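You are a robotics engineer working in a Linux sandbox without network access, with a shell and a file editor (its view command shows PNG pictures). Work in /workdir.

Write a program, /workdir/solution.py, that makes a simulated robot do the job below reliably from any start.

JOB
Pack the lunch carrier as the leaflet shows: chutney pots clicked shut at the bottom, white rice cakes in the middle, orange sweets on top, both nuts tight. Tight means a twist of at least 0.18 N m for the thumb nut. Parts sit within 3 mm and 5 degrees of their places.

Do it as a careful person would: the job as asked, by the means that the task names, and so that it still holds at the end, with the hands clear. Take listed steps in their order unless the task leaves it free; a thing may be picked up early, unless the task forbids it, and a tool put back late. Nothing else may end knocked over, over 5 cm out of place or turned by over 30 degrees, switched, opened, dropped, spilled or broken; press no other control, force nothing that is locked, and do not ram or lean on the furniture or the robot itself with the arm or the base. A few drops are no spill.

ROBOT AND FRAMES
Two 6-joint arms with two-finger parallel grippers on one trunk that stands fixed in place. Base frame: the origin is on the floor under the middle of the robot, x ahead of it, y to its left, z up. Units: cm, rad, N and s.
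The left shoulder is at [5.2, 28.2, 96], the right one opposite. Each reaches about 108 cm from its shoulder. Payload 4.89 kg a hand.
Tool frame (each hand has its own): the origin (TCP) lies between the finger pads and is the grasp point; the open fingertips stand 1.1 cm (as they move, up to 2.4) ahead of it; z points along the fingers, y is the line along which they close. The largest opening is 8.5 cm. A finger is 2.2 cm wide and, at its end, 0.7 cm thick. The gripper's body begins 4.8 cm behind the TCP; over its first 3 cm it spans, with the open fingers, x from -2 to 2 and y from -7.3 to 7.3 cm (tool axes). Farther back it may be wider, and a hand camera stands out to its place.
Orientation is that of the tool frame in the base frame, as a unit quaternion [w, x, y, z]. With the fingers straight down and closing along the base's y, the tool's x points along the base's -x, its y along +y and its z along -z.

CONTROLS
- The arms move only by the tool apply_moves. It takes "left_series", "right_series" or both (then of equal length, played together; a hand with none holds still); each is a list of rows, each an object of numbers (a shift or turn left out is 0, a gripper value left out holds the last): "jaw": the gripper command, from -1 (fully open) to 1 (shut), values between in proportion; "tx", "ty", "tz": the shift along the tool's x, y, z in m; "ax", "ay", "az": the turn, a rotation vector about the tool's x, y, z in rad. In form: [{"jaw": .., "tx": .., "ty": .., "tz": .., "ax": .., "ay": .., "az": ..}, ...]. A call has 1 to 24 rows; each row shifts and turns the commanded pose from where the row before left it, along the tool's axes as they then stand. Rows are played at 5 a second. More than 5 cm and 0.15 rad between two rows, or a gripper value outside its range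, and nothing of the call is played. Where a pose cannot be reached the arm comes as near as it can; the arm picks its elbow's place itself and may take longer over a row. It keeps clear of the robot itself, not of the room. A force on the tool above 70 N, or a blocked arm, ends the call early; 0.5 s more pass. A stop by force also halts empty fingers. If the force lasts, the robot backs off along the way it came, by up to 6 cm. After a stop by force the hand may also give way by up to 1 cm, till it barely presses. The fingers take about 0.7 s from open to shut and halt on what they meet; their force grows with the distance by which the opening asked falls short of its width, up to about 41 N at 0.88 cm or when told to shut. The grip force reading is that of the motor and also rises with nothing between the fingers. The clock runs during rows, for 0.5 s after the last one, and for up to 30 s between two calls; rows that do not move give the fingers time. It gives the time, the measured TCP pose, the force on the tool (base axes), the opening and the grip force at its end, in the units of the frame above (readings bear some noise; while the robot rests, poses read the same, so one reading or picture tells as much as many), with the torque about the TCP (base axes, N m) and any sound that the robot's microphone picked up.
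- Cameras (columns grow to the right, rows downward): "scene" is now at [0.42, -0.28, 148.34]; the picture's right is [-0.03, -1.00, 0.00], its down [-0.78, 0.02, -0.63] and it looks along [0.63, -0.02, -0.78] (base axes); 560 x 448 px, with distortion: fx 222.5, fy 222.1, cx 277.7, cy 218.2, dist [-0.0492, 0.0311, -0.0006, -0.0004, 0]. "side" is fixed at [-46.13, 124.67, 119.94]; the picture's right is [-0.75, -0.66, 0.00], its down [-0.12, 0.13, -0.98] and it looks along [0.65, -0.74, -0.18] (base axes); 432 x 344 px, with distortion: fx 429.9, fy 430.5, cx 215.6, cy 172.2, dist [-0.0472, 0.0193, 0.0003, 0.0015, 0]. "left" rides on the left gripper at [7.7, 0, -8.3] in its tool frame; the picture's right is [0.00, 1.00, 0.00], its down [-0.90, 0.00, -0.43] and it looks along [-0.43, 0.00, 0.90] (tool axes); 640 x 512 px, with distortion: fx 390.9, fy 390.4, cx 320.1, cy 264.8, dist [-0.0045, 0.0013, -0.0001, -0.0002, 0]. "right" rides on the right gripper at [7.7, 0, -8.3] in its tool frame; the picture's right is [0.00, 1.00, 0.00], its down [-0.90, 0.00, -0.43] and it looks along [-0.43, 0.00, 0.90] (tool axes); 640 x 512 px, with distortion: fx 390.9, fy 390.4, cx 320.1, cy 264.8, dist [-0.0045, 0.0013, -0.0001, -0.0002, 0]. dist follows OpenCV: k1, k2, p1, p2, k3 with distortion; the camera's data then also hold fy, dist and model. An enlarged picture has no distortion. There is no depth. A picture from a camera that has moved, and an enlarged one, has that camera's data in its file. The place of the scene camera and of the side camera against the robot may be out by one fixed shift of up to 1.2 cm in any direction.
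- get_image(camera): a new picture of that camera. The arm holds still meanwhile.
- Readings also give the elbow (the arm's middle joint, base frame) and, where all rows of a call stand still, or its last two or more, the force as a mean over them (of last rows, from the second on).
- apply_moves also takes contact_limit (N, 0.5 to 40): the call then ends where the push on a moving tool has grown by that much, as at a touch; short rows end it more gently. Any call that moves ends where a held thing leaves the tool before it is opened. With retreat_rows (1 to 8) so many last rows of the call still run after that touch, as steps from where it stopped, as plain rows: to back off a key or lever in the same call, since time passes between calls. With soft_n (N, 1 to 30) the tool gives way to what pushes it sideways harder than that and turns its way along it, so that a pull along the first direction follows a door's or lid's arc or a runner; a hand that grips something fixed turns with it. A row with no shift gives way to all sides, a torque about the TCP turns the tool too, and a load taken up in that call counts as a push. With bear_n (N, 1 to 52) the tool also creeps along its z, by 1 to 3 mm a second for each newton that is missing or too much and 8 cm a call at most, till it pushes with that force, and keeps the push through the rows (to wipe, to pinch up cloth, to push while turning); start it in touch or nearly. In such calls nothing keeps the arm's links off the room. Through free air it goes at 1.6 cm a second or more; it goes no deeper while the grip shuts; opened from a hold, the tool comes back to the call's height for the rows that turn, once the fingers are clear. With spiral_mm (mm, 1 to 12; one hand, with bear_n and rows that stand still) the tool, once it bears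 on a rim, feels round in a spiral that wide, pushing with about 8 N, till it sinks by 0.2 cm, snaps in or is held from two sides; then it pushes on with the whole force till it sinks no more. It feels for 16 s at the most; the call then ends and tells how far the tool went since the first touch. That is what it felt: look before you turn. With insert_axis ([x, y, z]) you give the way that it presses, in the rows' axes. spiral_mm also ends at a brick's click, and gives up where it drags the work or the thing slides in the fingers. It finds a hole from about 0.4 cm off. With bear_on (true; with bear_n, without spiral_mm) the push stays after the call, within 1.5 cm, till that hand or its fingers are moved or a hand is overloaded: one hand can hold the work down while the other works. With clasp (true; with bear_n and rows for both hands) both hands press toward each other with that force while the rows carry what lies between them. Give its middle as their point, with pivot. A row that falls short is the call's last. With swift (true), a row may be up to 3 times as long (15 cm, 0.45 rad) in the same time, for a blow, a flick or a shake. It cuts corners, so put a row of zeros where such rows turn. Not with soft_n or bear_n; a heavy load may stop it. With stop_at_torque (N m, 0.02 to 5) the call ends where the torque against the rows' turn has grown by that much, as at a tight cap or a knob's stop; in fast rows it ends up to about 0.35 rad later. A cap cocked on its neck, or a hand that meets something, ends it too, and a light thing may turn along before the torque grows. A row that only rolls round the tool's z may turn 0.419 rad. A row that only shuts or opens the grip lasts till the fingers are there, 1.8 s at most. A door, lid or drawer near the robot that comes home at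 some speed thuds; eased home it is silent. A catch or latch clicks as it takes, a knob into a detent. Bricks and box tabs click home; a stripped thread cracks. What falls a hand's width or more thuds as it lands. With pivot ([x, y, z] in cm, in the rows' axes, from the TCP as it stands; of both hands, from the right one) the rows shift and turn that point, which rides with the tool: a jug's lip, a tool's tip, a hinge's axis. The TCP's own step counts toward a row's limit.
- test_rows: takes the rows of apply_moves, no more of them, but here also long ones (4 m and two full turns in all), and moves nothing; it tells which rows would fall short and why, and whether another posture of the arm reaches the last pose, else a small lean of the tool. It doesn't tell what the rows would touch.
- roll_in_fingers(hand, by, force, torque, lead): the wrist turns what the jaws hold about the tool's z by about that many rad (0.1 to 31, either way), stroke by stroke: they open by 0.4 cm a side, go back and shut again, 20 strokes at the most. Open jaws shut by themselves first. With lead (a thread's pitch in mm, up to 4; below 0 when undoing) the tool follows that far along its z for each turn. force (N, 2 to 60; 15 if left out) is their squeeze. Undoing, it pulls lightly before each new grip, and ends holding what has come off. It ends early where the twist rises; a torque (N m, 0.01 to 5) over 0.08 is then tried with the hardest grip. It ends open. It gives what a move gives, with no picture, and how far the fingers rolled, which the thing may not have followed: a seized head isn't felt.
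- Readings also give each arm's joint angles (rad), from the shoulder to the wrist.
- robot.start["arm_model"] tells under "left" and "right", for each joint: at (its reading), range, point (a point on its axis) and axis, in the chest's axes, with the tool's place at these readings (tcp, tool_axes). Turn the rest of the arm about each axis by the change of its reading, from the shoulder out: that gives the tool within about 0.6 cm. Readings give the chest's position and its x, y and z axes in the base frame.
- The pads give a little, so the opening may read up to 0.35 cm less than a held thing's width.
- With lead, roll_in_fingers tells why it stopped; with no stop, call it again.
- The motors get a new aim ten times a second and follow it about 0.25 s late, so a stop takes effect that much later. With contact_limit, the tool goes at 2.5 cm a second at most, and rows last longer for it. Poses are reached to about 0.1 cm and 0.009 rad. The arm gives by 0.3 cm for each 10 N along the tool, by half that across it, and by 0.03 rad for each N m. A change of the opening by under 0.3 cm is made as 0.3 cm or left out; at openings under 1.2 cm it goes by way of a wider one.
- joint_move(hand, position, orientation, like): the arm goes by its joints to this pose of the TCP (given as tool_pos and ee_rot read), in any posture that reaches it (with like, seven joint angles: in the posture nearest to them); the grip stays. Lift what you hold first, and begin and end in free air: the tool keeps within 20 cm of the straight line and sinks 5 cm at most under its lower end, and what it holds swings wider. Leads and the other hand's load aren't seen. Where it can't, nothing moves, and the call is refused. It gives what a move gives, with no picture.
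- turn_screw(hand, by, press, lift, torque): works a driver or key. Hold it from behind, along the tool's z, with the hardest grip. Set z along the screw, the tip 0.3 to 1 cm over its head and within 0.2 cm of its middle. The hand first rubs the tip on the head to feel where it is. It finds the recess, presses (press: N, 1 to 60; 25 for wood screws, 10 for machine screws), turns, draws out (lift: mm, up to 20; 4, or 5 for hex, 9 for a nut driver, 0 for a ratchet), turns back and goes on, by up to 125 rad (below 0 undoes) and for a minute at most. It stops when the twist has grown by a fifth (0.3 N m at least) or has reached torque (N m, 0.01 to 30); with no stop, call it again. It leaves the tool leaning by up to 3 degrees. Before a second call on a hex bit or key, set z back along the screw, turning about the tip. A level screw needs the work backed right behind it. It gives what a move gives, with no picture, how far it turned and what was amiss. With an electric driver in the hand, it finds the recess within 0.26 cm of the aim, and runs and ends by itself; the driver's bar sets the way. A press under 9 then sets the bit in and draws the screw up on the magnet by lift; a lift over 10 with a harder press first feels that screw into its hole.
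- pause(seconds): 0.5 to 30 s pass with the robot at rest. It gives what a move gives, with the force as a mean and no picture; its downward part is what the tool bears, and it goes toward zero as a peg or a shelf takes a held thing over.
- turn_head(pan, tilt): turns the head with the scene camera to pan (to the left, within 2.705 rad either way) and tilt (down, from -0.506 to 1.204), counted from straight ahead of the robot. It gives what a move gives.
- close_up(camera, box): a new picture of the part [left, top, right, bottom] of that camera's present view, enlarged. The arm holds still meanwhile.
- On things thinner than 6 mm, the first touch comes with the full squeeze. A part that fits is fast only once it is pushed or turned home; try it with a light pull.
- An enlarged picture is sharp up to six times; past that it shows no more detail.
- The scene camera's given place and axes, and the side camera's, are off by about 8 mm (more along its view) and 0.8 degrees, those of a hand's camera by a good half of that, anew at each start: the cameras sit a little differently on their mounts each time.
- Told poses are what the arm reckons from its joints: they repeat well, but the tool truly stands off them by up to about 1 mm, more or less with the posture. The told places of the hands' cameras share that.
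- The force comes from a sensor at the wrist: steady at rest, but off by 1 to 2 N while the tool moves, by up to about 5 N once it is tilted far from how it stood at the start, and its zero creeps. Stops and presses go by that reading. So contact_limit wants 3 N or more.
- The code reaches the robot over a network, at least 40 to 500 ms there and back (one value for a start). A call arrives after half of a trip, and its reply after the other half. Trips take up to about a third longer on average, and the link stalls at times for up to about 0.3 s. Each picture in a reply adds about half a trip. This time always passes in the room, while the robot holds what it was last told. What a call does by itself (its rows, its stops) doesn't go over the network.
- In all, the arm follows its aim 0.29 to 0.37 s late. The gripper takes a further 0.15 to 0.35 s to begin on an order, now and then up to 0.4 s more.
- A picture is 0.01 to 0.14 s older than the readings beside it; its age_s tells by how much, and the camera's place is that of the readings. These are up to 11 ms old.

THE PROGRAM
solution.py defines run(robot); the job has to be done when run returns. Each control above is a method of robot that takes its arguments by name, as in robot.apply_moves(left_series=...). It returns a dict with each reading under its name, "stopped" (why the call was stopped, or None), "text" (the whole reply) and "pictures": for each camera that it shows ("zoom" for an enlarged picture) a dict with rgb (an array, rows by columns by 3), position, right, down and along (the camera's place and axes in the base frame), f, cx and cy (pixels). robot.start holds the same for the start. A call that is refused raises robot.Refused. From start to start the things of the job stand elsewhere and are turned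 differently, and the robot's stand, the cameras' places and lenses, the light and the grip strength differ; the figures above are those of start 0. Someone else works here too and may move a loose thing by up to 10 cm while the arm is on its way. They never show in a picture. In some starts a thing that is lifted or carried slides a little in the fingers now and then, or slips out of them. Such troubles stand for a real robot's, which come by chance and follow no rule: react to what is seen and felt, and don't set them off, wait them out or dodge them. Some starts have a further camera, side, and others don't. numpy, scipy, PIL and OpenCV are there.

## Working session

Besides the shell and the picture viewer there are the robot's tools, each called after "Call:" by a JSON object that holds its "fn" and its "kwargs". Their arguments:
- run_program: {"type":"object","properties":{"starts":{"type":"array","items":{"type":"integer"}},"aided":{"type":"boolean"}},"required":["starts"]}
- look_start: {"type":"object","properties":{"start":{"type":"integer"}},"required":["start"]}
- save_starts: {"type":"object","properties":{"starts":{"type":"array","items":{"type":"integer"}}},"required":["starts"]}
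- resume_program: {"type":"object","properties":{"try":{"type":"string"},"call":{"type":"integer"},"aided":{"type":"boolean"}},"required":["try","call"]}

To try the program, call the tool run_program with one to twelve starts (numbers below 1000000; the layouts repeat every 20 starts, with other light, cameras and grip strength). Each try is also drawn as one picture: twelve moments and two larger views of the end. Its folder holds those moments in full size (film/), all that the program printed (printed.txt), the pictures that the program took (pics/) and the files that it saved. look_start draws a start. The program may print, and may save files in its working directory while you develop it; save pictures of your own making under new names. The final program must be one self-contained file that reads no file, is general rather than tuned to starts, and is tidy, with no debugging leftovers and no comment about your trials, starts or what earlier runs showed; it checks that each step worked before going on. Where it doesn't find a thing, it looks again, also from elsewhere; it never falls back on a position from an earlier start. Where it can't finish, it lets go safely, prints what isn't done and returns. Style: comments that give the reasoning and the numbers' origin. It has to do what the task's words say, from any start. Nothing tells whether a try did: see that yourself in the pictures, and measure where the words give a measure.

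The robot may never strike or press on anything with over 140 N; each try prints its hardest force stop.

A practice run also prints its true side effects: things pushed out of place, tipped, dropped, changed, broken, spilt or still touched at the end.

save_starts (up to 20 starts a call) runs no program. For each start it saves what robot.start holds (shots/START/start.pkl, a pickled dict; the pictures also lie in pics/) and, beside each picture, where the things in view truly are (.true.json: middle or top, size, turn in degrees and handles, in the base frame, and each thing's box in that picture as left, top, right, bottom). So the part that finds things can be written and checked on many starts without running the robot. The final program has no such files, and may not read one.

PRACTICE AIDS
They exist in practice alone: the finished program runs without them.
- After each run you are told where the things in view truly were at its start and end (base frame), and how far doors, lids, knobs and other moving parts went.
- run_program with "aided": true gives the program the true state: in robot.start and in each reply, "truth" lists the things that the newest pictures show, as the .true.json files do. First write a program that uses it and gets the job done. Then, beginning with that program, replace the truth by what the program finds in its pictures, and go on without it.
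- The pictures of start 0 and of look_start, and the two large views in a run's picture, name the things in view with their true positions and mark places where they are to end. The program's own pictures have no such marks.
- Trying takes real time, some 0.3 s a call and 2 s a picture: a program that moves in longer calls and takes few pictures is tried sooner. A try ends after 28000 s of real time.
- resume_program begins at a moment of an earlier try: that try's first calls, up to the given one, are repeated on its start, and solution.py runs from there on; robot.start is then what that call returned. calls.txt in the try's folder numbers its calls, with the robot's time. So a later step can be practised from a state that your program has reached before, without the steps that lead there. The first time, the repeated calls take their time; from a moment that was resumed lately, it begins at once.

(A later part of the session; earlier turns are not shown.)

Call:
{"fn": "run_program", "kwargs": {"starts": [36,37,38,39,40,45,46,47,48,49,51,55], "aided": true}}

```text
start 36: the program ran to its end; ended at 1673 s after 889 calls; force stops 0; side effects: none; picture: runs/050_start36/film.png
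truly, at the start (base frame, cm): carrier frame middle [67.4, -0.1, 81.5], turned -50.0 degrees; lunch tin middle [58.2, -13.3, 76.2], turned -45.0 degrees; lunch tin middle [43.1, 0.9, 76.2], turned 127.0 degrees; lunch tin middle [53.3, 14.0, 76.2], turned -48.0 degrees; carrier lid middle [94.3, -17.2, 75.2], turned -44.0 degrees; carrier handle middle [73.5, 7.6, 76.6], turned -48.0 degrees; chutney pot middle [67.8, -28.1, 75.7], turned -98.0 degrees; rice cake middle [74.6, -30.7, 75.6], turned 139.0 degrees; sweet ball middle [78.9, -37.4, 76.0], turned -38.0 degrees; chutney pot middle [74.9, -16.9, 75.7], turned -8.0 degrees; rice cake middle [79.9, -24.7, 75.6], turned 139.0 degrees; sweet ball middle [88.1, -28.0, 76.0], turned 71.0 degrees; pot lid middle [79.7, -8.7, 74.6], turned 141.0 degrees; thumb nut middle [58.6, 26.1, 74.9], turned -136.0 degrees; pot lid middle [86.3, -3.6, 74.6], turned 151.0 degrees; thumb nut middle [68.9, 28.0, 74.9], turned 171.0 degrees
truly, at the end (base frame, cm): carrier frame middle [67.5, 0.0, 81.5], turned -51.0 degrees; lunch tin middle [67.5, 0.1, 76.8], turned -51.0 degrees; lunch tin middle [67.4, 0.0, 80.9], turned 129.0 degrees; lunch tin middle [67.4, 0.0, 85.0], turned -51.0 degrees; carrier lid middle [67.4, 0.1, 88.0], turned -51.0 degrees; carrier handle middle [67.4, 0.1, 90.2], turned -51.0 degrees; chutney pot middle [65.2, -1.7, 76.3], turned -28.0 degrees; rice cake middle [65.0, -1.9, 80.3], turned 99.0 degrees; sweet ball middle [65.0, -1.9, 84.8], turned -49.0 degrees; chutney pot middle [69.9, 2.0, 76.3], turned 72.0 degrees; rice cake middle [69.7, 1.9, 80.3], turned 159.0 degrees; sweet ball middle [69.6, 1.8, 84.8], turned 150.0 degrees; pot lid middle [69.9, 2.0, 77.4], turned 160.0 degrees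; thumb nut middle [72.1, -5.7, 88.9], turned 152.0 degrees; pot lid middle [65.2, -1.7, 77.4], turned 160.0 degrees; thumb nut middle [62.8, 5.7, 88.9], turned -48.0 degrees
130 chutney pot is not where it was.
888 END tin 0.10 tin 0.10 tin 0.10 lid 0.14 handle 0.15 pot 0.20 cake 0.17 sweet 0.18 pot 0.14 cake 0.13 sweet 0.25 lid 0.13 nut 0.09 lid 0.19 nut 0.08
889 The carrier is packed.

start 37: the program ran to its end; ended at 1651 s after 897 calls; force stops 0; side effects: none; picture: runs/050_start37/film.png
truly, at the start (base frame, cm): carrier frame middle [77.1, -3.3, 81.5], turned -49.0 degrees; lunch tin middle [67.1, -15.8, 76.2], turned -54.0 degrees; lunch tin middle [53.0, -0.2, 76.2], turned -47.0 degrees; lunch tin middle [62.3, 11.7, 76.2], turned 139.0 degrees; carrier lid middle [102.6, -20.1, 75.2], turned -34.0 degrees; carrier handle middle [86.7, 4.3, 76.6], turned -40.0 degrees; chutney pot middle [78.7, -27.8, 75.7], turned -110.0 degrees; rice cake middle [83.1, -34.3, 75.6], turned 134.0 degrees; sweet ball middle [88.6, -39.9, 76.0], turned 134.0 degrees; chutney pot middle [83.2, -23.1, 75.7], turned 134.0 degrees; rice cake middle [88.8, -28.7, 75.6], turned 134.0 degrees; sweet ball middle [95.1, -36.6, 76.0], turned 115.0 degrees; pot lid middle [88.1, -11.9, 74.6], turned 142.0 degrees; thumb nut middle [71.0, 25.7, 74.9], turned 175.0 degrees; pot lid middle [95.5, -6.2, 74.6], turned 138.0 degrees; thumb nut middle [83.1, 26.1, 74.9], turned 79.0 degrees
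truly, at the end (base frame, cm): carrier frame middle [77.1, -3.2, 81.5], turned -49.0 degrees; lunch tin middle [77.1, -3.1, 76.8], turned -49.0 degrees; lunch tin middle [77.1, -3.2, 80.9], turned -50.0 degrees; lunch tin middle [77.1, -3.2, 85.0], turned 131.0 degrees; carrier lid middle [77.1, -3.1, 88.0], turned -49.0 degrees; carrier handle middle [77.2, -3.2, 90.2], turned -49.0 degrees; chutney pot middle [79.6, -1.1, 76.3], turned 10.0 degrees; rice cake middle [79.5, -1.2, 80.3], turned -139.0 degrees; sweet ball middle [79.4, -1.2, 84.8], turned -175.0 degrees; chutney pot middle [75.0, -5.0, 76.3], turned -175.0 degrees; rice cake middle [74.8, -5.2, 80.3], turned 180.0 degrees; sweet ball middle [74.9, -5.1, 84.8], turned -154.0 degrees; pot lid middle [79.6, -1.1, 77.4], turned 172.0 degrees; thumb nut middle [82.0, -8.8, 88.9], turned 106.0 degrees; pot lid middle [75.0, -5.0, 77.4], turned 139.0 degrees; thumb nut middle [72.3, 2.4, 88.9], turned 19.0 degrees
259 fingers missed the rice cake.
323 Trouble: no rice cake in sight.
896 END tin 0.10 tin 0.00 tin 0.00 lid 0.10 handle 0.11 pot 0.27 cake 0.14 sweet 0.07 pot 0.24 cake 0.05 sweet 0.11 lid 0.27 nut 0.07 lid 0.23 nut 0.08
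897 The carrier is packed.

start 38: the program ran to its end; ended at 1423 s after 831 calls; force stops 0; side effects: none; picture: runs/050_start38/film.png
truly, at the start (base frame, cm): carrier frame middle [72.3, -3.8, 81.5], turned -37.0 degrees; lunch tin middle [59.8, -15.4, 76.2], turned -50.0 degrees; lunch tin middle [41.9, -0.5, 76.2], turned -15.0 degrees; lunch tin middle [57.9, 9.1, 76.2], turned -45.0 degrees; carrier lid middle [95.6, -19.4, 75.2], turned -46.0 degrees; carrier handle middle [79.8, 3.4, 76.6], turned -45.0 degrees; chutney pot middle [71.0, -27.5, 75.7], turned 132.0 degrees; rice cake middle [76.4, -33.3, 75.6], turned 132.0 degrees; sweet ball middle [80.4, -40.4, 76.0], turned -32.0 degrees; chutney pot middle [76.9, -22.1, 75.7], turned 132.0 degrees; rice cake middle [82.3, -27.9, 75.6], turned 132.0 degrees; sweet ball middle [88.7, -35.7, 76.0], turned 119.0 degrees; pot lid middle [83.6, -13.4, 74.6], turned 131.0 degrees; thumb nut middle [70.1, 24.0, 74.9], turned -51.0 degrees; pot lid middle [88.8, -8.4, 74.6], turned 131.0 degrees; thumb nut middle [68.5, 16.8, 74.9], turned 159.0 degrees
truly, at the end (base frame, cm): carrier frame middle [72.4, -3.9, 81.5], turned -37.0 degrees; lunch tin middle [72.4, -3.8, 76.8], turned -38.0 degrees; lunch tin middle [72.4, -3.9, 85.0], turned -38.0 degrees; lunch tin middle [72.4, -3.8, 80.9], turned -38.0 degrees; carrier lid middle [72.5, -3.8, 88.0], turned -38.0 degrees; carrier handle middle [72.5, -3.9, 90.2], turned -37.0 degrees; chutney pot middle [74.3, -1.5, 76.3], turned -164.0 degrees; rice cake middle [70.6, -6.2, 80.3], turned -176.0 degrees; sweet ball middle [74.3, -1.5, 84.8], turned -10.0 degrees; chutney pot middle [70.7, -6.1, 76.3], turned -165.0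 degrees; rice cake middle [74.3, -1.5, 80.3], turned 175.0 degrees; sweet ball middle [70.6, -6.2, 84.8], turned -134.0 degrees; pot lid middle [74.3, -1.5, 77.4], turned 173.0 degrees; thumb nut middle [66.6, 0.6, 88.9], turned -123.0 degrees; pot lid middle [70.7, -6.1, 77.4], turned 113.0 degrees; thumb nut middle [78.3, -8.4, 88.9], turned 64.0 degrees
830 END tin 0.10 tin 0.00 tin 0.10 lid 0.14 handle 0.11 pot 0.11 cake 0.10 sweet 0.11 pot 0.23 cake 0.09 sweet 0.11 lid 0.09 nut 0.13 lid 0.22 nut 0.07
831 The carrier is packed.

start 39: the program ran to its end; ended at 1407 s after 802 calls; force stops 0; side effects: none; picture: runs/050_start39/film.png
truly, at the start (base frame, cm): carrier frame middle [63.1, -4.1, 81.5], turned -46.0 degrees; lunch tin middle [53.2, -15.5, 76.2], turned -50.0 degrees; lunch tin middle [39.6, -0.7, 76.2], turned -40.0 degrees; lunch tin middle [50.7, 11.6, 76.2], turned -47.0 degrees; carrier lid middle [88.4, -19.0, 75.2], turned -49.0 degrees; carrier handle middle [70.2, 4.1, 76.6], turned -56.0 degrees; chutney pot middle [58.6, -32.2, 75.3], turned -6.0 degrees; rice cake middle [69.4, -32.6, 75.6], turned 132.0 degrees; sweet ball middle [75.4, -40.0, 76.0], turned -114.0 degrees; chutney pot middle [70.0, -21.4, 75.7], turned 132.0 degrees; rice cake middle [75.3, -27.3, 75.6], turned 132.0 degrees; sweet ball middle [82.2, -32.9, 76.0], turned 147.0 degrees; pot lid middle [76.0, -13.1, 74.6], turned 135.0 degrees; thumb nut middle [63.4, 24.2, 74.9], turned 152.0 degrees; pot lid middle [79.2, -6.6, 74.6], turned 157.0 degrees; thumb nut middle [65.3, 17.1, 74.9], turned 164.0 degrees
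truly, at the end (base frame, cm): carrier frame middle [63.2, -4.1, 81.5], turned -47.0 degrees; lunch tin middle [63.2, -4.0, 76.8], turned -47.0 degrees; lunch tin middle [63.2, -4.0, 80.9], turned -46.0 degrees; lunch tin middle [63.2, -4.0, 85.0], turned -47.0 degrees; carrier lid middle [63.2, -4.0, 88.0], turned -47.0 degrees; carrier handle middle [63.2, -4.0, 90.2], turned -46.0 degrees; chutney pot middle [65.5, -1.9, 76.3], turned -2.0 degrees; rice cake middle [61.0, -6.1, 80.3], turned 174.0 degrees; sweet ball middle [65.4, -1.9, 84.8], turned -11.0 degrees; chutney pot middle [61.1, -6.0, 76.3], turned -174.0 degrees; rice cake middle [65.3, -2.0, 80.3], turned 166.0 degrees; sweet ball middle [61.1, -6.0, 84.8], turned -170.0 degrees; thumb nut middle [68.2, -9.5, 88.9], turned 99.0 degrees; thumb nut middle [58.1, 1.3, 88.9], turned 131.0 degrees; light switch rocker middle [62.5, 48.4, 119.3], turned to 7.0 degrees (shut -7.0, open 7.0)
truly, parts that move: light switch rocker turns from -7 (shut) to 7 (open) degrees: 7 at the start, 7 to 7 on the way, 7 at the end
801 END lid 0.19 lid 0.17 tin 0.10 tin 0.10 tin 0.10 lid 0.10 handle 0.11 pot 0.19 cake 0.05 sweet 0.16 pot 0.18 cake 0.11 sweet 0.18 nut 0.07 nut 0.07
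802 The carrier is packed.

start 40: the program ran to its end; ended at 1502 s after 798 calls; force stops 0; side effects: none; picture: runs/050_start40/film.png
truly, at the start (base frame, cm): carrier frame middle [72.5, -3.2, 81.5], turned -44.0 degrees; lunch tin middle [58.4, -14.7, 76.2], turned 44.0 degrees; lunch tin middle [45.0, -0.1, 76.2], turned -42.0 degrees; lunch tin middle [58.4, 11.1, 76.2], turned -41.0 degrees; carrier lid middle [96.8, -18.9, 75.2], turned -46.0 degrees; carrier handle middle [78.7, 4.2, 76.6], turned -43.0 degrees; chutney pot middle [75.0, -27.2, 75.7], turned -43.0 degrees; rice cake middle [77.8, -32.8, 75.6], turned 138.0 degrees; sweet ball middle [79.2, -43.6, 75.6], turned 32.0 degrees; chutney pot middle [77.4, -21.5, 75.7], turned 138.0 degrees; rice cake middle [83.2, -26.8, 75.6], turned 138.0 degrees; sweet ball middle [90.2, -32.8, 76.0], turned -122.0 degrees; pot lid middle [83.3, -13.0, 74.6], turned 128.0 degrees; thumb nut middle [66.0, 26.7, 74.9], turned -93.0 degrees; pot lid middle [88.9, -7.6, 74.6], turned 161.0 degrees; thumb nut middle [65.8, 18.8, 74.9], turned 71.0 degrees
truly, at the end (base frame, cm): carrier frame middle [72.6, -3.1, 81.5], turned -44.0 degrees; lunch tin middle [72.7, -3.0, 76.8], turned -44.0 degrees; lunch tin middle [72.6, -2.9, 80.9], turned -44.0 degrees; lunch tin middle [72.6, -3.0, 85.0], turned -44.0 degrees; carrier lid middle [72.7, -3.0, 88.0], turned -44.0 degrees; carrier handle middle [72.6, -3.0, 90.2], turned -44.0 degrees; chutney pot middle [70.7, -5.0, 76.3], turned 52.0 degrees; rice cake middle [70.6, -5.1, 80.3], turned 173.0 degrees; sweet ball middle [70.5, -5.1, 84.8], turned 28.0 degrees; chutney pot middle [74.8, -0.8, 76.3], turned -97.0 degrees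; rice cake middle [74.7, -0.7, 80.3], turned 174.0 degrees; sweet ball middle [74.7, -0.9, 84.8], turned -36.0 degrees; pot lid middle [74.8, -0.8, 77.4], turned 164.0 degrees; thumb nut middle [67.3, 2.1, 88.9], turned 178.0 degrees; pot lid middle [70.7, -5.0, 77.4], turned 126.0 degrees; thumb nut middle [77.9, -8.2, 88.9], turned -38.0 degrees
797 END tin 0.14 tin 0.20 tin 0.10 lid 0.14 handle 0.11 pot 0.32 cake 0.18 sweet 0.17 pot 0.19 cake 0.24 sweet 0.07 lid 0.18 nut 0.08 lid 0.32 nut 0.07
798 The carrier is packed.

start 45: the program ran to its end; ended at 1635 s after 879 calls; force stops 0; side effects: none; picture: runs/050_start45/film.png
truly, at the start (base frame, cm): carrier frame middle [68.5, 1.7, 81.5], turned -42.0 degrees; lunch tin middle [57.6, -12.9, 76.2], turned -43.0 degrees; lunch tin middle [38.8, 4.9, 76.2], turned 12.0 degrees; lunch tin middle [54.2, 16.8, 76.2], turned 140.0 degrees; carrier lid middle [92.6, -16.3, 75.2], turned -45.0 degrees; carrier handle middle [76.2, 6.9, 76.6], turned -45.0 degrees; chutney pot middle [66.5, -28.5, 75.7], turned -169.0 degrees; rice cake middle [72.9, -31.6, 75.6], turned 132.0 degrees; sweet ball middle [78.2, -37.4, 76.0], turned 132.0 degrees; chutney pot middle [75.1, -18.8, 75.7], turned 80.0 degrees; rice cake middle [78.8, -26.2, 75.6], turned 132.0 degrees; sweet ball middle [85.3, -31.2, 76.0], turned 29.0 degrees; pot lid middle [79.2, -9.8, 74.6], turned 151.0 degrees; thumb nut middle [67.2, 30.8, 74.9], turned -21.0 degrees; pot lid middle [84.0, -4.2, 74.6], turned 122.0 degrees; thumb nut middle [63.0, 26.8, 74.9], turned 117.0 degrees
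truly, at the end (base frame, cm): carrier frame middle [68.8, 1.8, 81.5], turned -41.0 degrees; lunch tin middle [68.9, 1.9, 76.8], turned -41.0 degrees; lunch tin middle [68.9, 1.8, 85.0], turned -41.0 degrees; lunch tin middle [68.9, 1.9, 80.9], turned 139.0 degrees; carrier lid middle [68.8, 1.8, 88.0], turned -41.0 degrees; carrier handle middle [68.9, 1.8, 90.2], turned -41.0 degrees; chutney pot middle [70.8, 4.1, 76.3], turned -72.0 degrees; rice cake middle [67.2, -0.3, 80.3], turned -178.0 degrees; sweet ball middle [71.5, 4.2, 84.8], turned -153.0 degrees; chutney pot middle [66.7, -0.4, 76.3], turned 88.0 degrees; rice cake middle [71.3, 4.1, 80.3], turned -170.0 degrees; sweet ball middle [67.6, -0.2, 84.8], turned 18.0 degrees; thumb nut middle [63.2, 6.7, 88.9], turned 141.0 degrees; pot lid middle [70.8, 4.1, 77.4], turned 109.0 degrees; thumb nut middle [74.4, -3.0, 88.9], turned 29.0 degrees; light switch rocker middle [66.1, 51.9, 119.3], turned to 7.0 degrees (shut -7.0, open 7.0)
truly, parts that move: light switch rocker turns from -7 (shut) to 7 (open) degrees: 7 at the start, 7 to 7 on the way, 7 at the end
423 Trouble: no handle in sight.
472 handle had to be freed first.
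878 END lid 0.15 tin 0.14 tin 0.10 tin 0.14 lid 0.00 handle 0.11 pot 0.07 cake 0.40 sweet 0.75 pot 0.15 cake 0.53 sweet 0.81 nut 0.07 lid 0.05 nut 0.08
879 The carrier is packed.

start 46: the program ran to its end; ended at 1605 s after 834 calls; force stops 0; side effects: none; picture: runs/050_start46/film.png
truly, at the start (base frame, cm): carrier frame middle [63.8, -4.0, 81.5], turned -50.0 degrees; lunch tin middle [54.5, -17.8, 76.2], turned -50.0 degrees; lunch tin middle [36.8, -0.2, 76.2], turned -28.0 degrees; lunch tin middle [49.4, 10.4, 76.2], turned -46.0 degrees; carrier lid middle [89.6, -19.5, 75.2], turned -51.0 degrees; carrier handle middle [73.0, 4.1, 76.6], turned -43.0 degrees; chutney pot middle [67.0, -29.2, 75.7], turned 109.0 degrees; rice cake middle [72.0, -34.1, 75.6], turned 135.0 degrees; sweet ball middle [76.5, -39.3, 76.0], turned -2.0 degrees; chutney pot middle [72.2, -22.8, 75.7], turned 135.0 degrees; rice cake middle [77.7, -28.4, 75.6], turned 135.0 degrees; sweet ball middle [83.3, -34.1, 76.0], turned 135.0 degrees; pot lid middle [75.4, -13.1, 74.6], turned 137.0 degrees; thumb nut middle [52.1, 21.7, 74.9], turned 177.0 degrees; pot lid middle [81.2, -7.0, 74.6], turned 36.0 degrees; thumb nut middle [58.9, 19.9, 74.9], turned -156.0 degrees
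truly, at the end (base frame, cm): carrier frame middle [63.9, -4.0, 81.5], turned -50.0 degrees; lunch tin middle [64.0, -3.9, 76.8], turned -50.0 degrees; lunch tin middle [63.9, -3.9, 80.9], turned -50.0 degrees; lunch tin middle [63.9, -3.9, 85.0], turned -51.0 degrees; carrier lid middle [64.0, -4.0, 88.0], turned -51.0 degrees; carrier handle middle [64.0, -3.9, 90.2], turned -50.0 degrees; chutney pot middle [61.7, -5.8, 76.3], turned 149.0 degrees; rice cake middle [61.7, -5.8, 80.3], turned 174.0 degrees; sweet ball middle [61.5, -5.8, 84.8], turned 27.0 degrees; chutney pot middle [66.3, -1.9, 76.3], turned -175.0 degrees; rice cake middle [66.2, -1.9, 80.3], turned 165.0 degrees; sweet ball middle [66.2, -2.0, 84.8], turned -176.0 degrees; thumb nut middle [59.2, 1.7, 88.9], turned 92.0 degrees; thumb nut middle [68.6, -9.7, 88.9], turned 141.0 degrees; light switch rocker middle [62.5, 48.4, 119.3], turned to 7.0 degrees (shut -7.0, open 7.0)
truly, parts that move: light switch rocker turns from -7 (shut) to 7 (open) degrees: 7 at the start, 7 to 7 on the way, 7 at the end
833 END lid 0.16 lid 0.20 tin 0.14 tin 0.10 tin 0.10 lid 0.10 handle 0.15 pot 0.17 cake 0.16 sweet 0.17 pot 0.21 cake 0.17 sweet 0.09 nut 0.08 nut 0.08
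834 The carrier is packed.

start 47: the program ran to its end; ended at 1451 s after 846 calls; force stops 0; side effects: none; picture: runs/050_start47/film.png
truly, at the start (base frame, cm): carrier frame middle [71.1, -3.8, 81.5], turned -45.0 degrees; lunch tin middle [60.1, -17.1, 76.2], turned -134.0 degrees; lunch tin middle [41.5, -1.6, 76.2], turned 116.0 degrees; lunch tin middle [54.9, 9.0, 76.2], turned -47.0 degrees; carrier lid middle [97.0, -20.5, 75.2], turned -46.0 degrees; carrier handle middle [77.7, 3.5, 76.6], turned -45.0 degrees; chutney pot middle [72.6, -28.8, 75.7], turned 135.0 degrees; rice cake middle [78.2, -34.4, 75.6], turned 135.0 degrees; sweet ball middle [90.9, -35.8, 76.0], turned 8.0 degrees; chutney pot middle [80.3, -21.9, 75.7], turned 153.0 degrees; rice cake middle [83.9, -28.8, 75.6], turned 135.0 degrees; sweet ball middle [72.3, -38.4, 75.6], turned 106.0 degrees; pot lid middle [82.9, -14.3, 74.6], turned 128.0 degrees; thumb nut middle [75.2, 20.8, 74.9], turned 112.0 degrees; pot lid middle [89.1, -8.0, 74.6], turned 147.0 degrees; thumb nut middle [63.0, 17.6, 74.9], turned 109.0 degrees
truly, at the end (base frame, cm): carrier frame middle [71.2, -3.8, 81.5], turned -45.0 degrees; lunch tin middle [71.2, -3.7, 76.8], turned 135.0 degrees; lunch tin middle [71.2, -3.8, 80.9], turned 134.0 degrees; lunch tin middle [71.2, -3.7, 85.0], turned -46.0 degrees; carrier lid middle [71.2, -3.8, 88.0], turned -45.0 degrees; carrier handle middle [71.2, -3.8, 90.2], turned -45.0 degrees; chutney pot middle [73.4, -1.6, 76.3], turned -170.0 degrees; rice cake middle [69.1, -5.8, 80.3], turned 169.0 degrees; sweet ball middle [69.1, -5.7, 84.8], turned 101.0 degrees; chutney pot middle [69.1, -5.9, 76.3], turned 147.0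 degrees; rice cake middle [73.4, -1.7, 80.3], turned 170.0 degrees; sweet ball middle [73.4, -1.7, 84.8], turned 110.0 degrees; pot lid middle [73.4, -1.6, 77.4], turned 151.0 degrees; thumb nut middle [66.0, 1.4, 88.9], turned 87.0 degrees; pot lid middle [69.1, -5.9, 77.4], turned 142.0 degrees; thumb nut middle [76.4, -9.1, 88.9], turned 1.0 degrees
61 tin has slipped out.
845 END tin 0.10 tin 0.00 tin 0.10 lid 0.00 handle 0.05 pot 0.12 cake 0.12 sweet 0.23 pot 0.06 cake 0.08 sweet 0.10 lid 0.11 nut 0.07 lid 0.03 nut 0.09
846 The carrier is packed.

start 48: the program ran to its end; ended at 1564 s after 834 calls; force stops 0; side effects: none; picture: runs/050_start48/film.png
truly, at the start (base frame, cm): carrier frame middle [72.4, -3.0, 81.5], turned -43.0 degrees; lunch tin middle [62.2, -15.9, 76.2], turned -49.0 degrees; lunch tin middle [48.3, -2.0, 76.2], turned -49.0 degrees; lunch tin middle [57.5, 10.7, 76.2], turned -43.0 degrees; carrier lid middle [96.3, -22.4, 75.2], turned -40.0 degrees; carrier handle middle [79.8, 3.4, 76.6], turned -45.0 degrees; chutney pot middle [68.7, -28.6, 75.7], turned 82.0 degrees; rice cake middle [76.7, -34.9, 75.6], turned 133.0 degrees; sweet ball middle [82.1, -40.7, 76.0], turned 133.0 degrees; chutney pot middle [77.2, -23.6, 75.7], turned 133.0 degrees; rice cake middle [82.6, -29.4, 75.6], turned 133.0 degrees; sweet ball middle [87.9, -35.2, 76.0], turned 133.0 degrees; pot lid middle [82.9, -11.6, 74.6], turned 149.0 degrees; thumb nut middle [66.9, 21.8, 74.9], turned -125.0 degrees; pot lid middle [88.6, -7.6, 74.6], turned 131.0 degrees; thumb nut middle [69.1, 13.7, 74.9], turned 107.0 degrees
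truly, at the end (base frame, cm): carrier frame middle [72.6, -3.0, 81.5], turned -43.0 degrees; lunch tin middle [72.6, -2.9, 76.8], turned -43.0 degrees; lunch tin middle [72.5, -3.1, 80.9], turned -43.0 degrees; lunch tin middle [72.6, -3.0, 85.0], turned -43.0 degrees; carrier lid middle [72.5, -3.0, 88.0], turned -42.0 degrees; carrier handle middle [72.6, -3.0, 90.2], turned -42.0 degrees; chutney pot middle [70.6, -5.1, 76.3], turned 89.0 degrees; rice cake middle [74.6, -0.9, 80.3], turned -180.0 degrees; sweet ball middle [70.6, -5.2, 84.8], turned -100.0 degrees; chutney pot middle [74.7, -0.7, 76.3], turned -170.0 degrees; rice cake middle [70.6, -5.2, 80.3], turned 176.0 degrees; sweet ball middle [74.6, -0.7, 84.8], turned -178.0 degrees; pot lid middle [74.6, -0.7, 77.5], turned -164.0 degrees; thumb nut middle [67.1, 2.0, 88.9], turned 159.0 degrees; pot lid middle [70.6, -5.1, 77.4], turned 118.0 degrees; thumb nut middle [78.0, -8.0, 88.9], turned 10.0 degrees
334 sweet is not where it was.
833 END tin 0.10 tin 0.14 tin 0.00 lid 0.10 handle 0.05 pot 0.12 cake 0.10 sweet 0.07 pot 0.13 cake 0.05 sweet 0.13 lid 0.15 nut 0.11 lid 0.10 nut 0.07
834 The carrier is packed.

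start 49: the program ran to its end; ended at 1543 s after 836 calls; force stops 0; side effects: none; picture: runs/050_start49/film.png
truly, at the start (base frame, cm): carrier frame middle [70.8, -5.0, 81.5], turned -52.0 degrees; lunch tin middle [57.5, -18.3, 76.2], turned 151.0 degrees; lunch tin middle [44.5, -0.9, 76.2], turned -48.0 degrees; lunch tin middle [56.4, 9.7, 76.2], turned -42.0 degrees; carrier lid middle [95.6, -19.4, 75.2], turned -43.0 degrees; carrier handle middle [75.8, 4.2, 76.6], turned -42.0 degrees; chutney pot middle [71.5, -29.2, 75.7], turned 142.0 degrees; rice cake middle [77.8, -34.1, 75.6], turned 142.0 degrees; sweet ball middle [79.7, -44.4, 75.6], turned -107.0 degrees; chutney pot middle [75.1, -21.5, 75.7], turned -146.0 degrees; rice cake middle [82.7, -27.7, 75.6], turned 142.0 degrees; sweet ball middle [88.9, -32.6, 76.0], turned 142.0 degrees; pot lid middle [85.1, -11.0, 74.6], turned 129.0 degrees; thumb nut middle [70.2, 24.7, 74.9], turned -12.0 degrees; pot lid middle [87.4, -3.5, 74.6], turned -139.0 degrees; thumb nut middle [65.3, 15.7, 74.9], turned 126.0 degrees
truly, at the end (base frame, cm): carrier frame middle [70.8, -5.0, 81.5], turned -53.0 degrees; lunch tin middle [70.9, -4.9, 80.9], turned 127.0 degrees; lunch tin middle [70.9, -5.0, 76.8], turned -53.0 degrees; lunch tin middle [70.8, -4.9, 85.0], turned -53.0 degrees; carrier lid middle [70.9, -4.9, 88.0], turned -53.0 degrees; carrier handle middle [70.9, -4.9, 90.2], turned -53.0 degrees; chutney pot middle [73.3, -3.1, 76.3], turned 180.0 degrees; rice cake middle [73.3, -3.1, 80.3], turned 160.0 degrees; sweet ball middle [68.5, -6.7, 84.8], turned -129.0 degrees; chutney pot middle [68.6, -6.6, 76.3], turned -68.0 degrees; rice cake middle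 [68.5, -6.6, 80.3], turned 169.0 degrees; sweet ball middle [73.2, -3.1, 84.8], turned 179.0 degrees; pot lid middle [73.3, -3.1, 77.4], turned -134.0 degrees; thumb nut middle [66.4, 0.9, 88.9], turned -46.0 degrees; pot lid middle [68.6, -6.6, 77.4], turned -143.0 degrees; thumb nut middle [75.3, -10.9, 88.9], turned 16.0 degrees
835 END tin 0.14 tin 0.10 tin 0.10 lid 0.14 handle 0.15 pot 0.15 cake 0.14 sweet 0.15 pot 0.29 cake 0.23 sweet 0.11 lid 0.14 nut 0.07 lid 0.28 nut 0.07
836 The carrier is packed.

start 51: the program ran to its end; ended at 1623 s after 955 calls; force stops 0; side effects: none; picture: runs/050_start51/film.png
truly, at the start (base frame, cm): carrier frame middle [76.4, 0.5, 81.5], turned -49.0 degrees; lunch tin middle [65.1, -11.8, 76.2], turned 129.0 degrees; lunch tin middle [47.6, 2.4, 76.2], turned -67.0 degrees; lunch tin middle [61.8, 14.4, 76.2], turned -49.0 degrees; carrier lid middle [106.3, -11.2, 75.2], turned -41.0 degrees; carrier handle middle [79.3, 13.7, 76.6], turned -47.0 degrees; chutney pot middle [76.4, -23.9, 75.7], turned 136.0 degrees; rice cake middle [82.2, -29.3, 75.6], turned 136.0 degrees; sweet ball middle [87.9, -34.8, 76.0], turned 136.0 degrees; chutney pot middle [83.4, -15.9, 75.7], turned -54.0 degrees; rice cake middle [88.4, -24.8, 75.6], turned -58.0 degrees; sweet ball middle [96.0, -27.9, 76.0], turned -31.0 degrees; pot lid middle [86.6, -8.3, 74.6], turned 139.0 degrees; thumb nut middle [63.7, 28.2, 74.9], turned 99.0 degrees; pot lid middle [94.2, -4.1, 74.6], turned 21.0 degrees; thumb nut middle [68.1, 22.7, 74.9], turned 124.0 degrees
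truly, at the end (base frame, cm): carrier frame middle [76.4, 0.8, 81.5], turned -50.0 degrees; lunch tin middle [76.5, 0.9, 76.8], turned 130.0 degrees; lunch tin middle [76.4, 0.9, 85.0], turned -50.0 degrees; lunch tin middle [76.5, 0.8, 80.9], turned -50.0 degrees; carrier lid middle [76.4, 0.9, 88.0], turned -50.0 degrees; carrier handle middle [76.4, 0.9, 90.2], turned -49.0 degrees; chutney pot middle [78.9, 2.8, 76.3], turned -174.0 degrees; rice cake middle [74.3, -1.1, 80.3], turned 168.0 degrees; sweet ball middle [78.8, 2.7, 84.8], turned 177.0 degrees; chutney pot middle [74.3, -1.1, 76.3], turned 28.0 degrees; rice cake middle [78.8, 2.8, 80.3], turned -37.0 degrees; sweet ball middle [74.2, -1.0, 84.8], turned 60.0 degrees; pot lid middle [78.8, 2.8, 77.5], turned 169.0 degrees; thumb nut middle [71.7, 6.4, 88.9], turned 12.0 degrees; pot lid middle [74.3, -1.1, 77.4], turned 32.0 degrees; thumb nut middle [81.2, -4.9, 88.9], turned -16.0 degrees
493 handle does not go down.
767 Trouble: stopped in row 7 (left hand): the held thing left the tool; t
954 END tin 0.14 tin 0.10 tin 0.10 lid 0.10 handle 0.11 pot 0.22 cake 0.20 sweet 0.12 pot 0.21 cake 0.12 sweet 0.17 lid 0.16 nut 0.10 lid 0.20 nut 0.07
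955 The carrier is packed.

start 55: the program ran to its end; ended at 1819 s after 945 calls; force stops 0; side effects: none; picture: runs/050_start55/film.png
truly, at the start (base frame, cm): carrier frame middle [68.9, 1.5, 81.5], turned -44.0 degrees; lunch tin middle [57.1, -11.5, 76.2], turned -55.0 degrees; lunch tin middle [43.4, 3.2, 76.2], turned -50.0 degrees; lunch tin middle [54.4, 13.4, 76.2], turned -45.0 degrees; carrier lid middle [94.5, -17.9, 75.2], turned -46.0 degrees; carrier handle middle [76.2, 6.9, 76.6], turned -45.0 degrees; chutney pot middle [68.2, -24.7, 75.7], turned -145.0 degrees; rice cake middle [72.7, -31.8, 75.6], turned 135.0 degrees; sweet ball middle [77.2, -39.7, 76.0], turned 24.0 degrees; chutney pot middle [72.8, -20.6, 75.7], turned 135.0 degrees; rice cake middle [78.4, -26.2, 75.6], turned 135.0 degrees; sweet ball middle [85.4, -33.1, 76.0], turned -129.0 degrees; pot lid middle [81.1, -9.4, 74.6], turned 137.0 degrees; thumb nut middle [60.9, 32.3, 74.9], turned 127.0 degrees; pot lid middle [88.0, -6.0, 74.6], turned 134.0 degrees; thumb nut middle [59.2, 24.5, 74.9], turned 85.0 degrees
truly, at the end (base frame, cm): carrier frame middle [68.9, 1.6, 81.5], turned -43.0 degrees; lunch tin middle [68.8, 1.7, 80.9], turned -43.0 degrees; lunch tin middle [69.0, 1.6, 76.8], turned -43.0 degrees; lunch tin middle [68.9, 1.7, 85.0], turned -43.0 degrees; carrier lid middle [68.9, 1.7, 88.0], turned -44.0 degrees; carrier handle middle [69.0, 1.6, 90.2], turned -43.0 degrees; chutney pot middle [66.9, -0.5, 76.3], turned -64.0 degrees; rice cake middle [66.9, -0.6, 80.3], turned -178.0 degrees; sweet ball middle [66.9, -0.5, 84.8], turned 172.0 degrees; chutney pot middle [71.0, 3.9, 76.3], turned -168.0 degrees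; rice cake middle [70.9, 3.8, 80.3], turned 174.0 degrees; sweet ball middle [70.9, 3.9, 84.8], turned -32.0 degrees; pot lid middle [71.0, 3.9, 77.4], turned 174.0 degrees; thumb nut middle [74.3, -3.5, 88.9], turned 53.0 degrees; pot lid middle [67.0, -0.5, 77.5], turned 122.0 degrees; thumb nut middle [63.5, 6.7, 88.9], turned 1.0 degrees
83 tin has slipped out.
146 chutney pot has slipped out.
944 END tin 0.14 tin 0.10 tin 0.10 lid 0.10 handle 0.11 pot 0.12 cake 0.05 sweet 0.12 pot 0.13 cake 0.05 sweet 0.13 lid 0.12 nut 0.07 lid 0.20 nut 0.07
945 The carrier is packed.
```

```bash
cd /workdir; grep -h "turns" runs/050_start{45,51,36,40,46}/log.txt | cut -c1-200; echo; awk '$1>=395 && $1<=520' runs/050_start45/log.txt | grep -v "fit \(take_stock\|confirm\)" | cut -c1-175 | head -70; cat dev/walk.py
```

```text
 658 1230.4   turns run_down right 4 3 1 1 1 1 2 3 3 3 3 2 1 2 1 1 1 1 other [1.8, 1.1, 20.5]
 797 1485.3   turns run_down left 5 3 3 3 3 2 2 1 2 3 2 3 2 2 1 2 3 0! other [0.6, 1.9, 1.5]
 833 1549.1   turns tighten left 0.06 0.07 0.11 0.10 0.14 0.14 0.18 0.15 0.25 0.27 0.29 0.36 other [-0.7, -1.2, 18.2]
 865 1607.0   turns tighten left 0.12 0.11 0.15 0.15 0.23 0.26 0.29 0.18 0.28 0.32 0.37 other [-0.8, 4.8, 20.6]
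 686 1161.4   turns run_down right 2 2 3 2 2 3 3 1 2 3 3 1 2 2 2 2 2 1! other [-1.9, -2.3, 2.2]
 766 1298.6   turns run_down left 5 5 5 3 2 3 other [2.2, -1.8, 1.3]
 866 1473.3   turns run_down left 6 4 2 3 2 2 3 3 2 2 3 2! other [1.5, -2.1, 1.3]
 904 1533.5   turns tighten left 0.01 0.01 0.02 0.02 0.06 0.08 0.07 0.11 0.13 0.14 0.15 0.21 0.25 0.31 other [1.7, -3.8, 18.0]
 940 1593.2   turns tighten right 0.06 0.12 0.11 0.16 0.19 0.21 0.23 0.29 0.18 0.27 0.31 0.37 other [-3.9, -1.4, 17.0]
 661 1246.8   turns run_down right 4 4 3 4 4 1 3 1 1 1 1 3 2 3 1 1 1 4 other [-1.2, -0.6, 17.9]
 804 1509.5   turns run_down left 2 1 1 3 2 2 2 3 3 2 2 2 2 2 2 2 2 2 other [-0.1, 4.0, 20.0]
 844 1586.2   turns tighten left 0.08 0.06 0.08 0.11 0.15 0.14 0.19 0.23 0.25 0.26 0.32 0.38 other [-0.2, 0.7, 20.2]
 875 1644.2   turns tighten left 0.10 0.12 0.16 0.19 0.21 0.21 0.27 0.29 0.35 other [-1.3, -0.6, 18.8]
 574 1080.4   turns run_down right 3 2 2 2 1 2 2 3 4 3 2 2 2 2 2 2 4 3 other [-2.3, -1.5, 15.5]
 715 1338.8   turns run_down left 2 2 3 2 3 2 2 2 2 1 2 2 2 3 2 3 3 3 other [4.3, 2.6, 25.2]
 751 1406.2   turns tighten left 0.08 0.08 0.08 0.12 0.13 0.16 0.18 0.19 0.22 0.26 0.32 0.36 other [2.1, -0.1, 24.3]
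 783 1468.5   turns tighten right 0.17 0.15 0.21 0.18 0.25 0.28 0.26 0.33 0.38 other [-4.1, -1.8, 16.7]
 605 1161.8   turns run_down right 4 4 2 3 3 4 2 3 2 2 3 3 2 1 1 2 2 4 other [-1.2, -0.8, 18.9]
 746 1432.6   turns run_down left 4 1 3 2 1 1 2 3 4 5 3 5 1 0 4 3 2 0! other [-0.3, -0.2, 3.0]
 786 1509.1   turns tighten left 0.01 0.09 0.08 0.11 0.12 0.15 0.10 0.20 0.18 0.25 0.30 0.30 0.31 0.39 other [-1.0, -1.4, 22.8]
 820 1574.5   turns tighten left 0.14 0.16 0.19 0.17 0.22 0.26 0.20 0.13 0.26 0.29 0.35 other [-0.9, 2.0, 20.2]

 395  722.7   fit follow_carrier tin q 0.97 moved [-0.    0.02  0.03] [0. 0. 0.] err [0.01 0.11 0.04] tilt 0 yaw 0.2
 395  722.7   fit inspect frame q 0.74 moved [0.   0.01 0.  ] [ 0.   0.  -0.2] err [0.02 0.02 0.01] tilt 0 yaw 0.2
 395  722.7   placed 0 1 2 3 4 5 6 7 8 9 10 11
 395  722.7 PUT 12
 395  722.7   plan carrier lid [ 92.64 -16.16] cost 1.07 right lean -0 yaw 45 -> 48 [68.52  1.72 86.81] 0.1s
 396  725.1      apply r  [68.99, 2.6, 99.64] F [-0.6, 0.0, -0.6] Mz -0.01 w 3.56 g 0.1  
 398  729.5   fit reach carrier lid q 0.95 moved [ 0.05 -0.04  0.01] [0.  0.  0.1] err [0.05 0.08 0.01] tilt 0 yaw 0.0
 402  736.4      apply r {'contact_limit': 5} [92.69, -16.27, 77.77] F [0.0, 0.8, -0.1] Mz -0.01 w 3.56 g 0.0  
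 403  738.0      apply r  [92.69, -16.27, 77.78] F [-0.4, 0.1, 0.9] Mz -0.04 w 1.58 g 42.8  
 404  738.0   fit check_hold carrier lid q 0.93 moved [0.05 0.01 0.  ] [ 0.  0. -0.] err [0.   0.05 0.01] tilt 0 yaw 0.0
 404  738.0   fit check_hold carrier lid q 0.93 moved [0.05 0.01 0.02] [0.1 0.  0. ] err [-0.01  0.04  0.03] tilt 0 yaw 0.1
 407  745.7   fit check_hold carrier lid q 0.77 moved [0.01 0.02 0.  ] [-0.  0.  0.] err [ 0.03  0.04 -0.01] tilt 0 yaw -0.2
 407  745.7   fit check_hold carrier lid q 0.78 moved [0.03 0.01 0.04] [0.4 0.1 0.2] err [0.03 0.01 0.02] tilt 0 yaw -0.1
 408  745.7   fit follow_carrier tin q 0.98 moved [ 0.02 -0.01  0.03] [ 0.  0. -0.] err [0.01 0.09 0.03] tilt 0 yaw 0.1
 408  745.7   fit put frame q 0.83 moved [ 0.   -0.01  0.  ] [ 0.  0. -0.] err [ 0.03 -0.01  0.01] tilt 0 yaw 0.1
 412  752.6      apply r {'contact_limit': 4} [68.5, 1.62, 93.45] F [-0.4, 0.7, -0.4] Mz -0.01 w 1.58 g 42.6  
 413  752.6   fit check_hold carrier lid q 0.84 moved [ 0.    0.01 -0.  ] [-0.  -0.   0.1] err [ 0.04  0.04 -0.02] tilt 0 yaw -0.2
 413  752.6   fit check_hold carrier lid q 0.83 moved [0.01 0.   0.01] [0.2 0.  0.1] err [ 0.04  0.03 -0.01] tilt 0 yaw -0.1
 417  758.9      apply r {'contact_limit': 4} [68.43, 1.66, 90.98] F [-0.3, 0.4, -0.3] Mz -0.01 w 1.58 g 42.7  
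 418  761.4      apply r {'contact_limit': 3} [68.45, 1.62, 90.55] F [-0.3, 0.8, 1.3] Mz 0.0 w 1.58 g 42.4  
 419  762.8      apply r  [68.44, 1.64, 90.46] F [0.0, 0.2, 0.1] Mz -0.01 w 2.95 g 0.0  
 422  768.7      apply r  [68.91, 2.5, 99.68] F [0.1, -0.4, -0.5] Mz -0.02 w 8.53 g 0.1  
 423  768.7   fit inspect sweet q 0.00 c 0.00 moved [-0.  0.  0.] [0. 0. 0.] err [0.09 0.07 0.06] tilt 0
 423  768.7   fit inspect sweet q 0.04 c 0.00 moved [0.08 0.01 0.  ] [0. 0. 0.] err [0.06 0.   0.06] tilt 0
 423  768.7   fit inspect frame q 0.65 moved [-0.03 -0.02  0.  ] [ 0.  0. -0.] err [-0.01  0.    0.01] tilt 0 yaw 0.1
 423  768.7   placed 0 1 2 3 4 5 6 7 8 9 10 11 12
 423  768.7 PUT 13
 423  768.7 !! TROUBLE in put no handle in sight
 423  768.7 !! PRINT Trouble: no handle in sight.
 423  768.7 EMPTY_HAND
 424  770.3      apply r  [68.91, 2.5, 99.68] F [0.1, -0.3, -0.4] Mz -0.02 w 8.53 g 0.0  
 425  772.1 SURVEY
 444  809.4 TAKE_STOCK
 444  809.4   found 18 frame[68.5  1.7 74. ] leaflet[80.5  7.6 74. ] tray[ 76.  -28.8  74. ] handle[76.3  7.  74. ] thumb nut[63.  26.9 74. ] thumb nut[67.2 30.9 74. ]
 444  809.4 EXAMINE handle
 453  840.5   search handle[76.3  7.  73.9] near [76.26  6.99 76.66] views 4 score 0.57 q 0.95 err [ 0.07  0.08 -0.  ] tilt 0 yaw 0.1 10s
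 453  840.5   examined True handle[76.3  7.  74. ]
 455  853.4   fit follow_carrier carrier lid q 0.99 moved [-0.    0.01 -0.04] [0.  0.  0.1] err [ 0.09  0.07 -0.04] tilt 0 yaw -0.0
 455  853.4   fit inspect frame q 0.98 moved [ 0.03 -0.    0.  ] [ 0.   0.  -0.3] err [0.03 0.01 0.01] tilt 0 yaw -0.1
 455  853.4   placed 0 1 2 3 4 5 6 7 8 9 10 11 12
 455  853.4 PUT 13
 455  853.4   plan handle [76.27  6.98] cost inf 0.1s
 455  853.4 SET_ASIDE handle
 455  853.4   plan handle [76.27  6.98] cost inf 0.1s
 455  853.4 RESCUE handle
 455  853.4   rescue plan handle[76.3  7.  74. ] cost 2.98 left width 1.3 hand 22 -> 22 goal [45.5   3.5  73.61] t0 0.8s
 456  856.8      apply l  [70.85, 4.07, 99.24] F [-1.1, 0.7, 1.8] Mz 0.11 w 2.56 g 0.0  
 458  861.2   fit reach handle q 0.97 moved [ 0.02 -0.01 -0.03] [0. 0. 0.] err [0.07 0.1  0.03] tilt 0 yaw 0.1
 462  868.3      apply l {'contact_limit': 5} [77.34, 6.35, 80.14] F [0.5, 1.3, 2.5] Mz 0.15 w 2.56 g 0.2  
 463  869.9      apply l  [77.34, 6.35, 80.13] F [-2.0, 1.1, 1.6] Mz 0.08 w 1.4 g 43.2  
 470  888.4      apply l {'contact_limit': 4} [46.76, 3.31, 80.37] F [-0.6, 0.5, 1.9] Mz 0.1 w 1.4 g 42.5  the force on the tool changed by as much as was as
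 471  889.8      apply l  [46.76, 3.31, 80.38] F [-0.8, 0.4, 2.4] Mz 0.09 w 2.56 g 0.0  
 472  891.7 !! TROUBLE in put the handle had to be freed first
 472  891.7 !! PRINT Trouble: the handle had to be freed first.
 472  891.7 EMPTY_HAND
 473  893.1      apply l  [47.16, 4.3, 86.29] F [-0.1, 0.7, 1.6] Mz 0.06 w 3.17 g 0.0  
 474  894.9 SURVEY
 476  900.8      apply l  [85.55, 11.95, 104.46] F [0.1, 0.8, 1.4] Mz -0.03 w 8.53 g 0.1  
 492  925.8 TAKE_STOCK
 492  925.8   found 18 frame[68.7  1.8 74. ] leaflet[80.4  7.7 74. ] tray[ 75.9 -28.8  74. ] handle[45.6  3.5 74. ] thumb nut[63.1 27.  74. ] thumb nut[67.3 30.9 74. ]
 494  940.4   fit follow_carrier carrier lid q 0.99 moved [ 0.01 -0.08  0.01] [0.  0.  0.2] err [-0.03  0.    0.01] tilt 0 yaw 0.3
 494  940.4   fit inspect frame q 1.00 moved [-0.04  0.05  0.  ] [ 0.   0.  -0.2] err [0.01 0.01 0.01] tilt 0 yaw -0.0
 494  940.4   placed 0 1 2 3 4 5 6 7 8 9 10 11 12
 494  940.4 PUT 13
 494  940.4   plan handle [45.63  3.51] cost 0.11 left lean -0 yaw -20 -> -41 [68.71  1.81 87.61] 0.0s
 495  942.6      apply l  [37.44, 44.45, 110.09] F [-0.9, 0.1, 0.8] Mz 0.01 w 2.99 g 0.0  
 499  954.0   fit reach handle q 0.96 moved [ 0.   -0.09  0.  ] [ 0.   0.  -0.1] err [0.01 0.03 0.06] tilt 0 yaw 0.2
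 503  960.6      apply l {'contact_limit': 5} [45.62, 3.46, 79.84] F [-0.1, 0.7, 0.7] Mz 0.02 w 2.99 g 0.0  
 504  962.2      apply l  [45.62, 3.46, 79.84] F [-0.3, 0.7, 0.6] Mz 0.02 w 1.37 g 42.6  
 505  962.2   fit check_hold handle q 0.95 moved [0.01 0.02 0.  ] [0.  0.  0.1] err [ 0.03 -0.06 -0.04] tilt 1 yaw 0.3
import sys,pickle,numpy as np
for run in sys.argv[2:]:
    H=[]
    for f in pickle.load(open('runs/'+run+'/fits.pkl','rb')):
        v=f['views'][-1]; n=int(v[0].split('_')[0])
        if n<int(sys.argv[1]): continue
        for t in v[4] or []:
            if t['name'] in('chutney pot','rice cake','sweet ball','lunch tin','carrier frame'):
                c=tuple(t['centre'])+(t['yaw'],)
                h=[h for h in H if h[0]==t['name'] and np.linalg.norm(np.subtract(h[1][-1][2],c)[:3])<1.5]
                if not h: H.append((t['name'],[[n,n,c]]))
                elif h[0][1][-1][2]!=c: h[0][1].append([n,n,c])
                else: h[0][1][-1][1]=n
    print(run)
    for name,h in H: print(' ',name.split()[-1],h[0][2][2],' '.join('%d-%d:%.1f,%.1f,%d'%(a,b,c[0],c[1],c[3]) for a,b,c in h))
```

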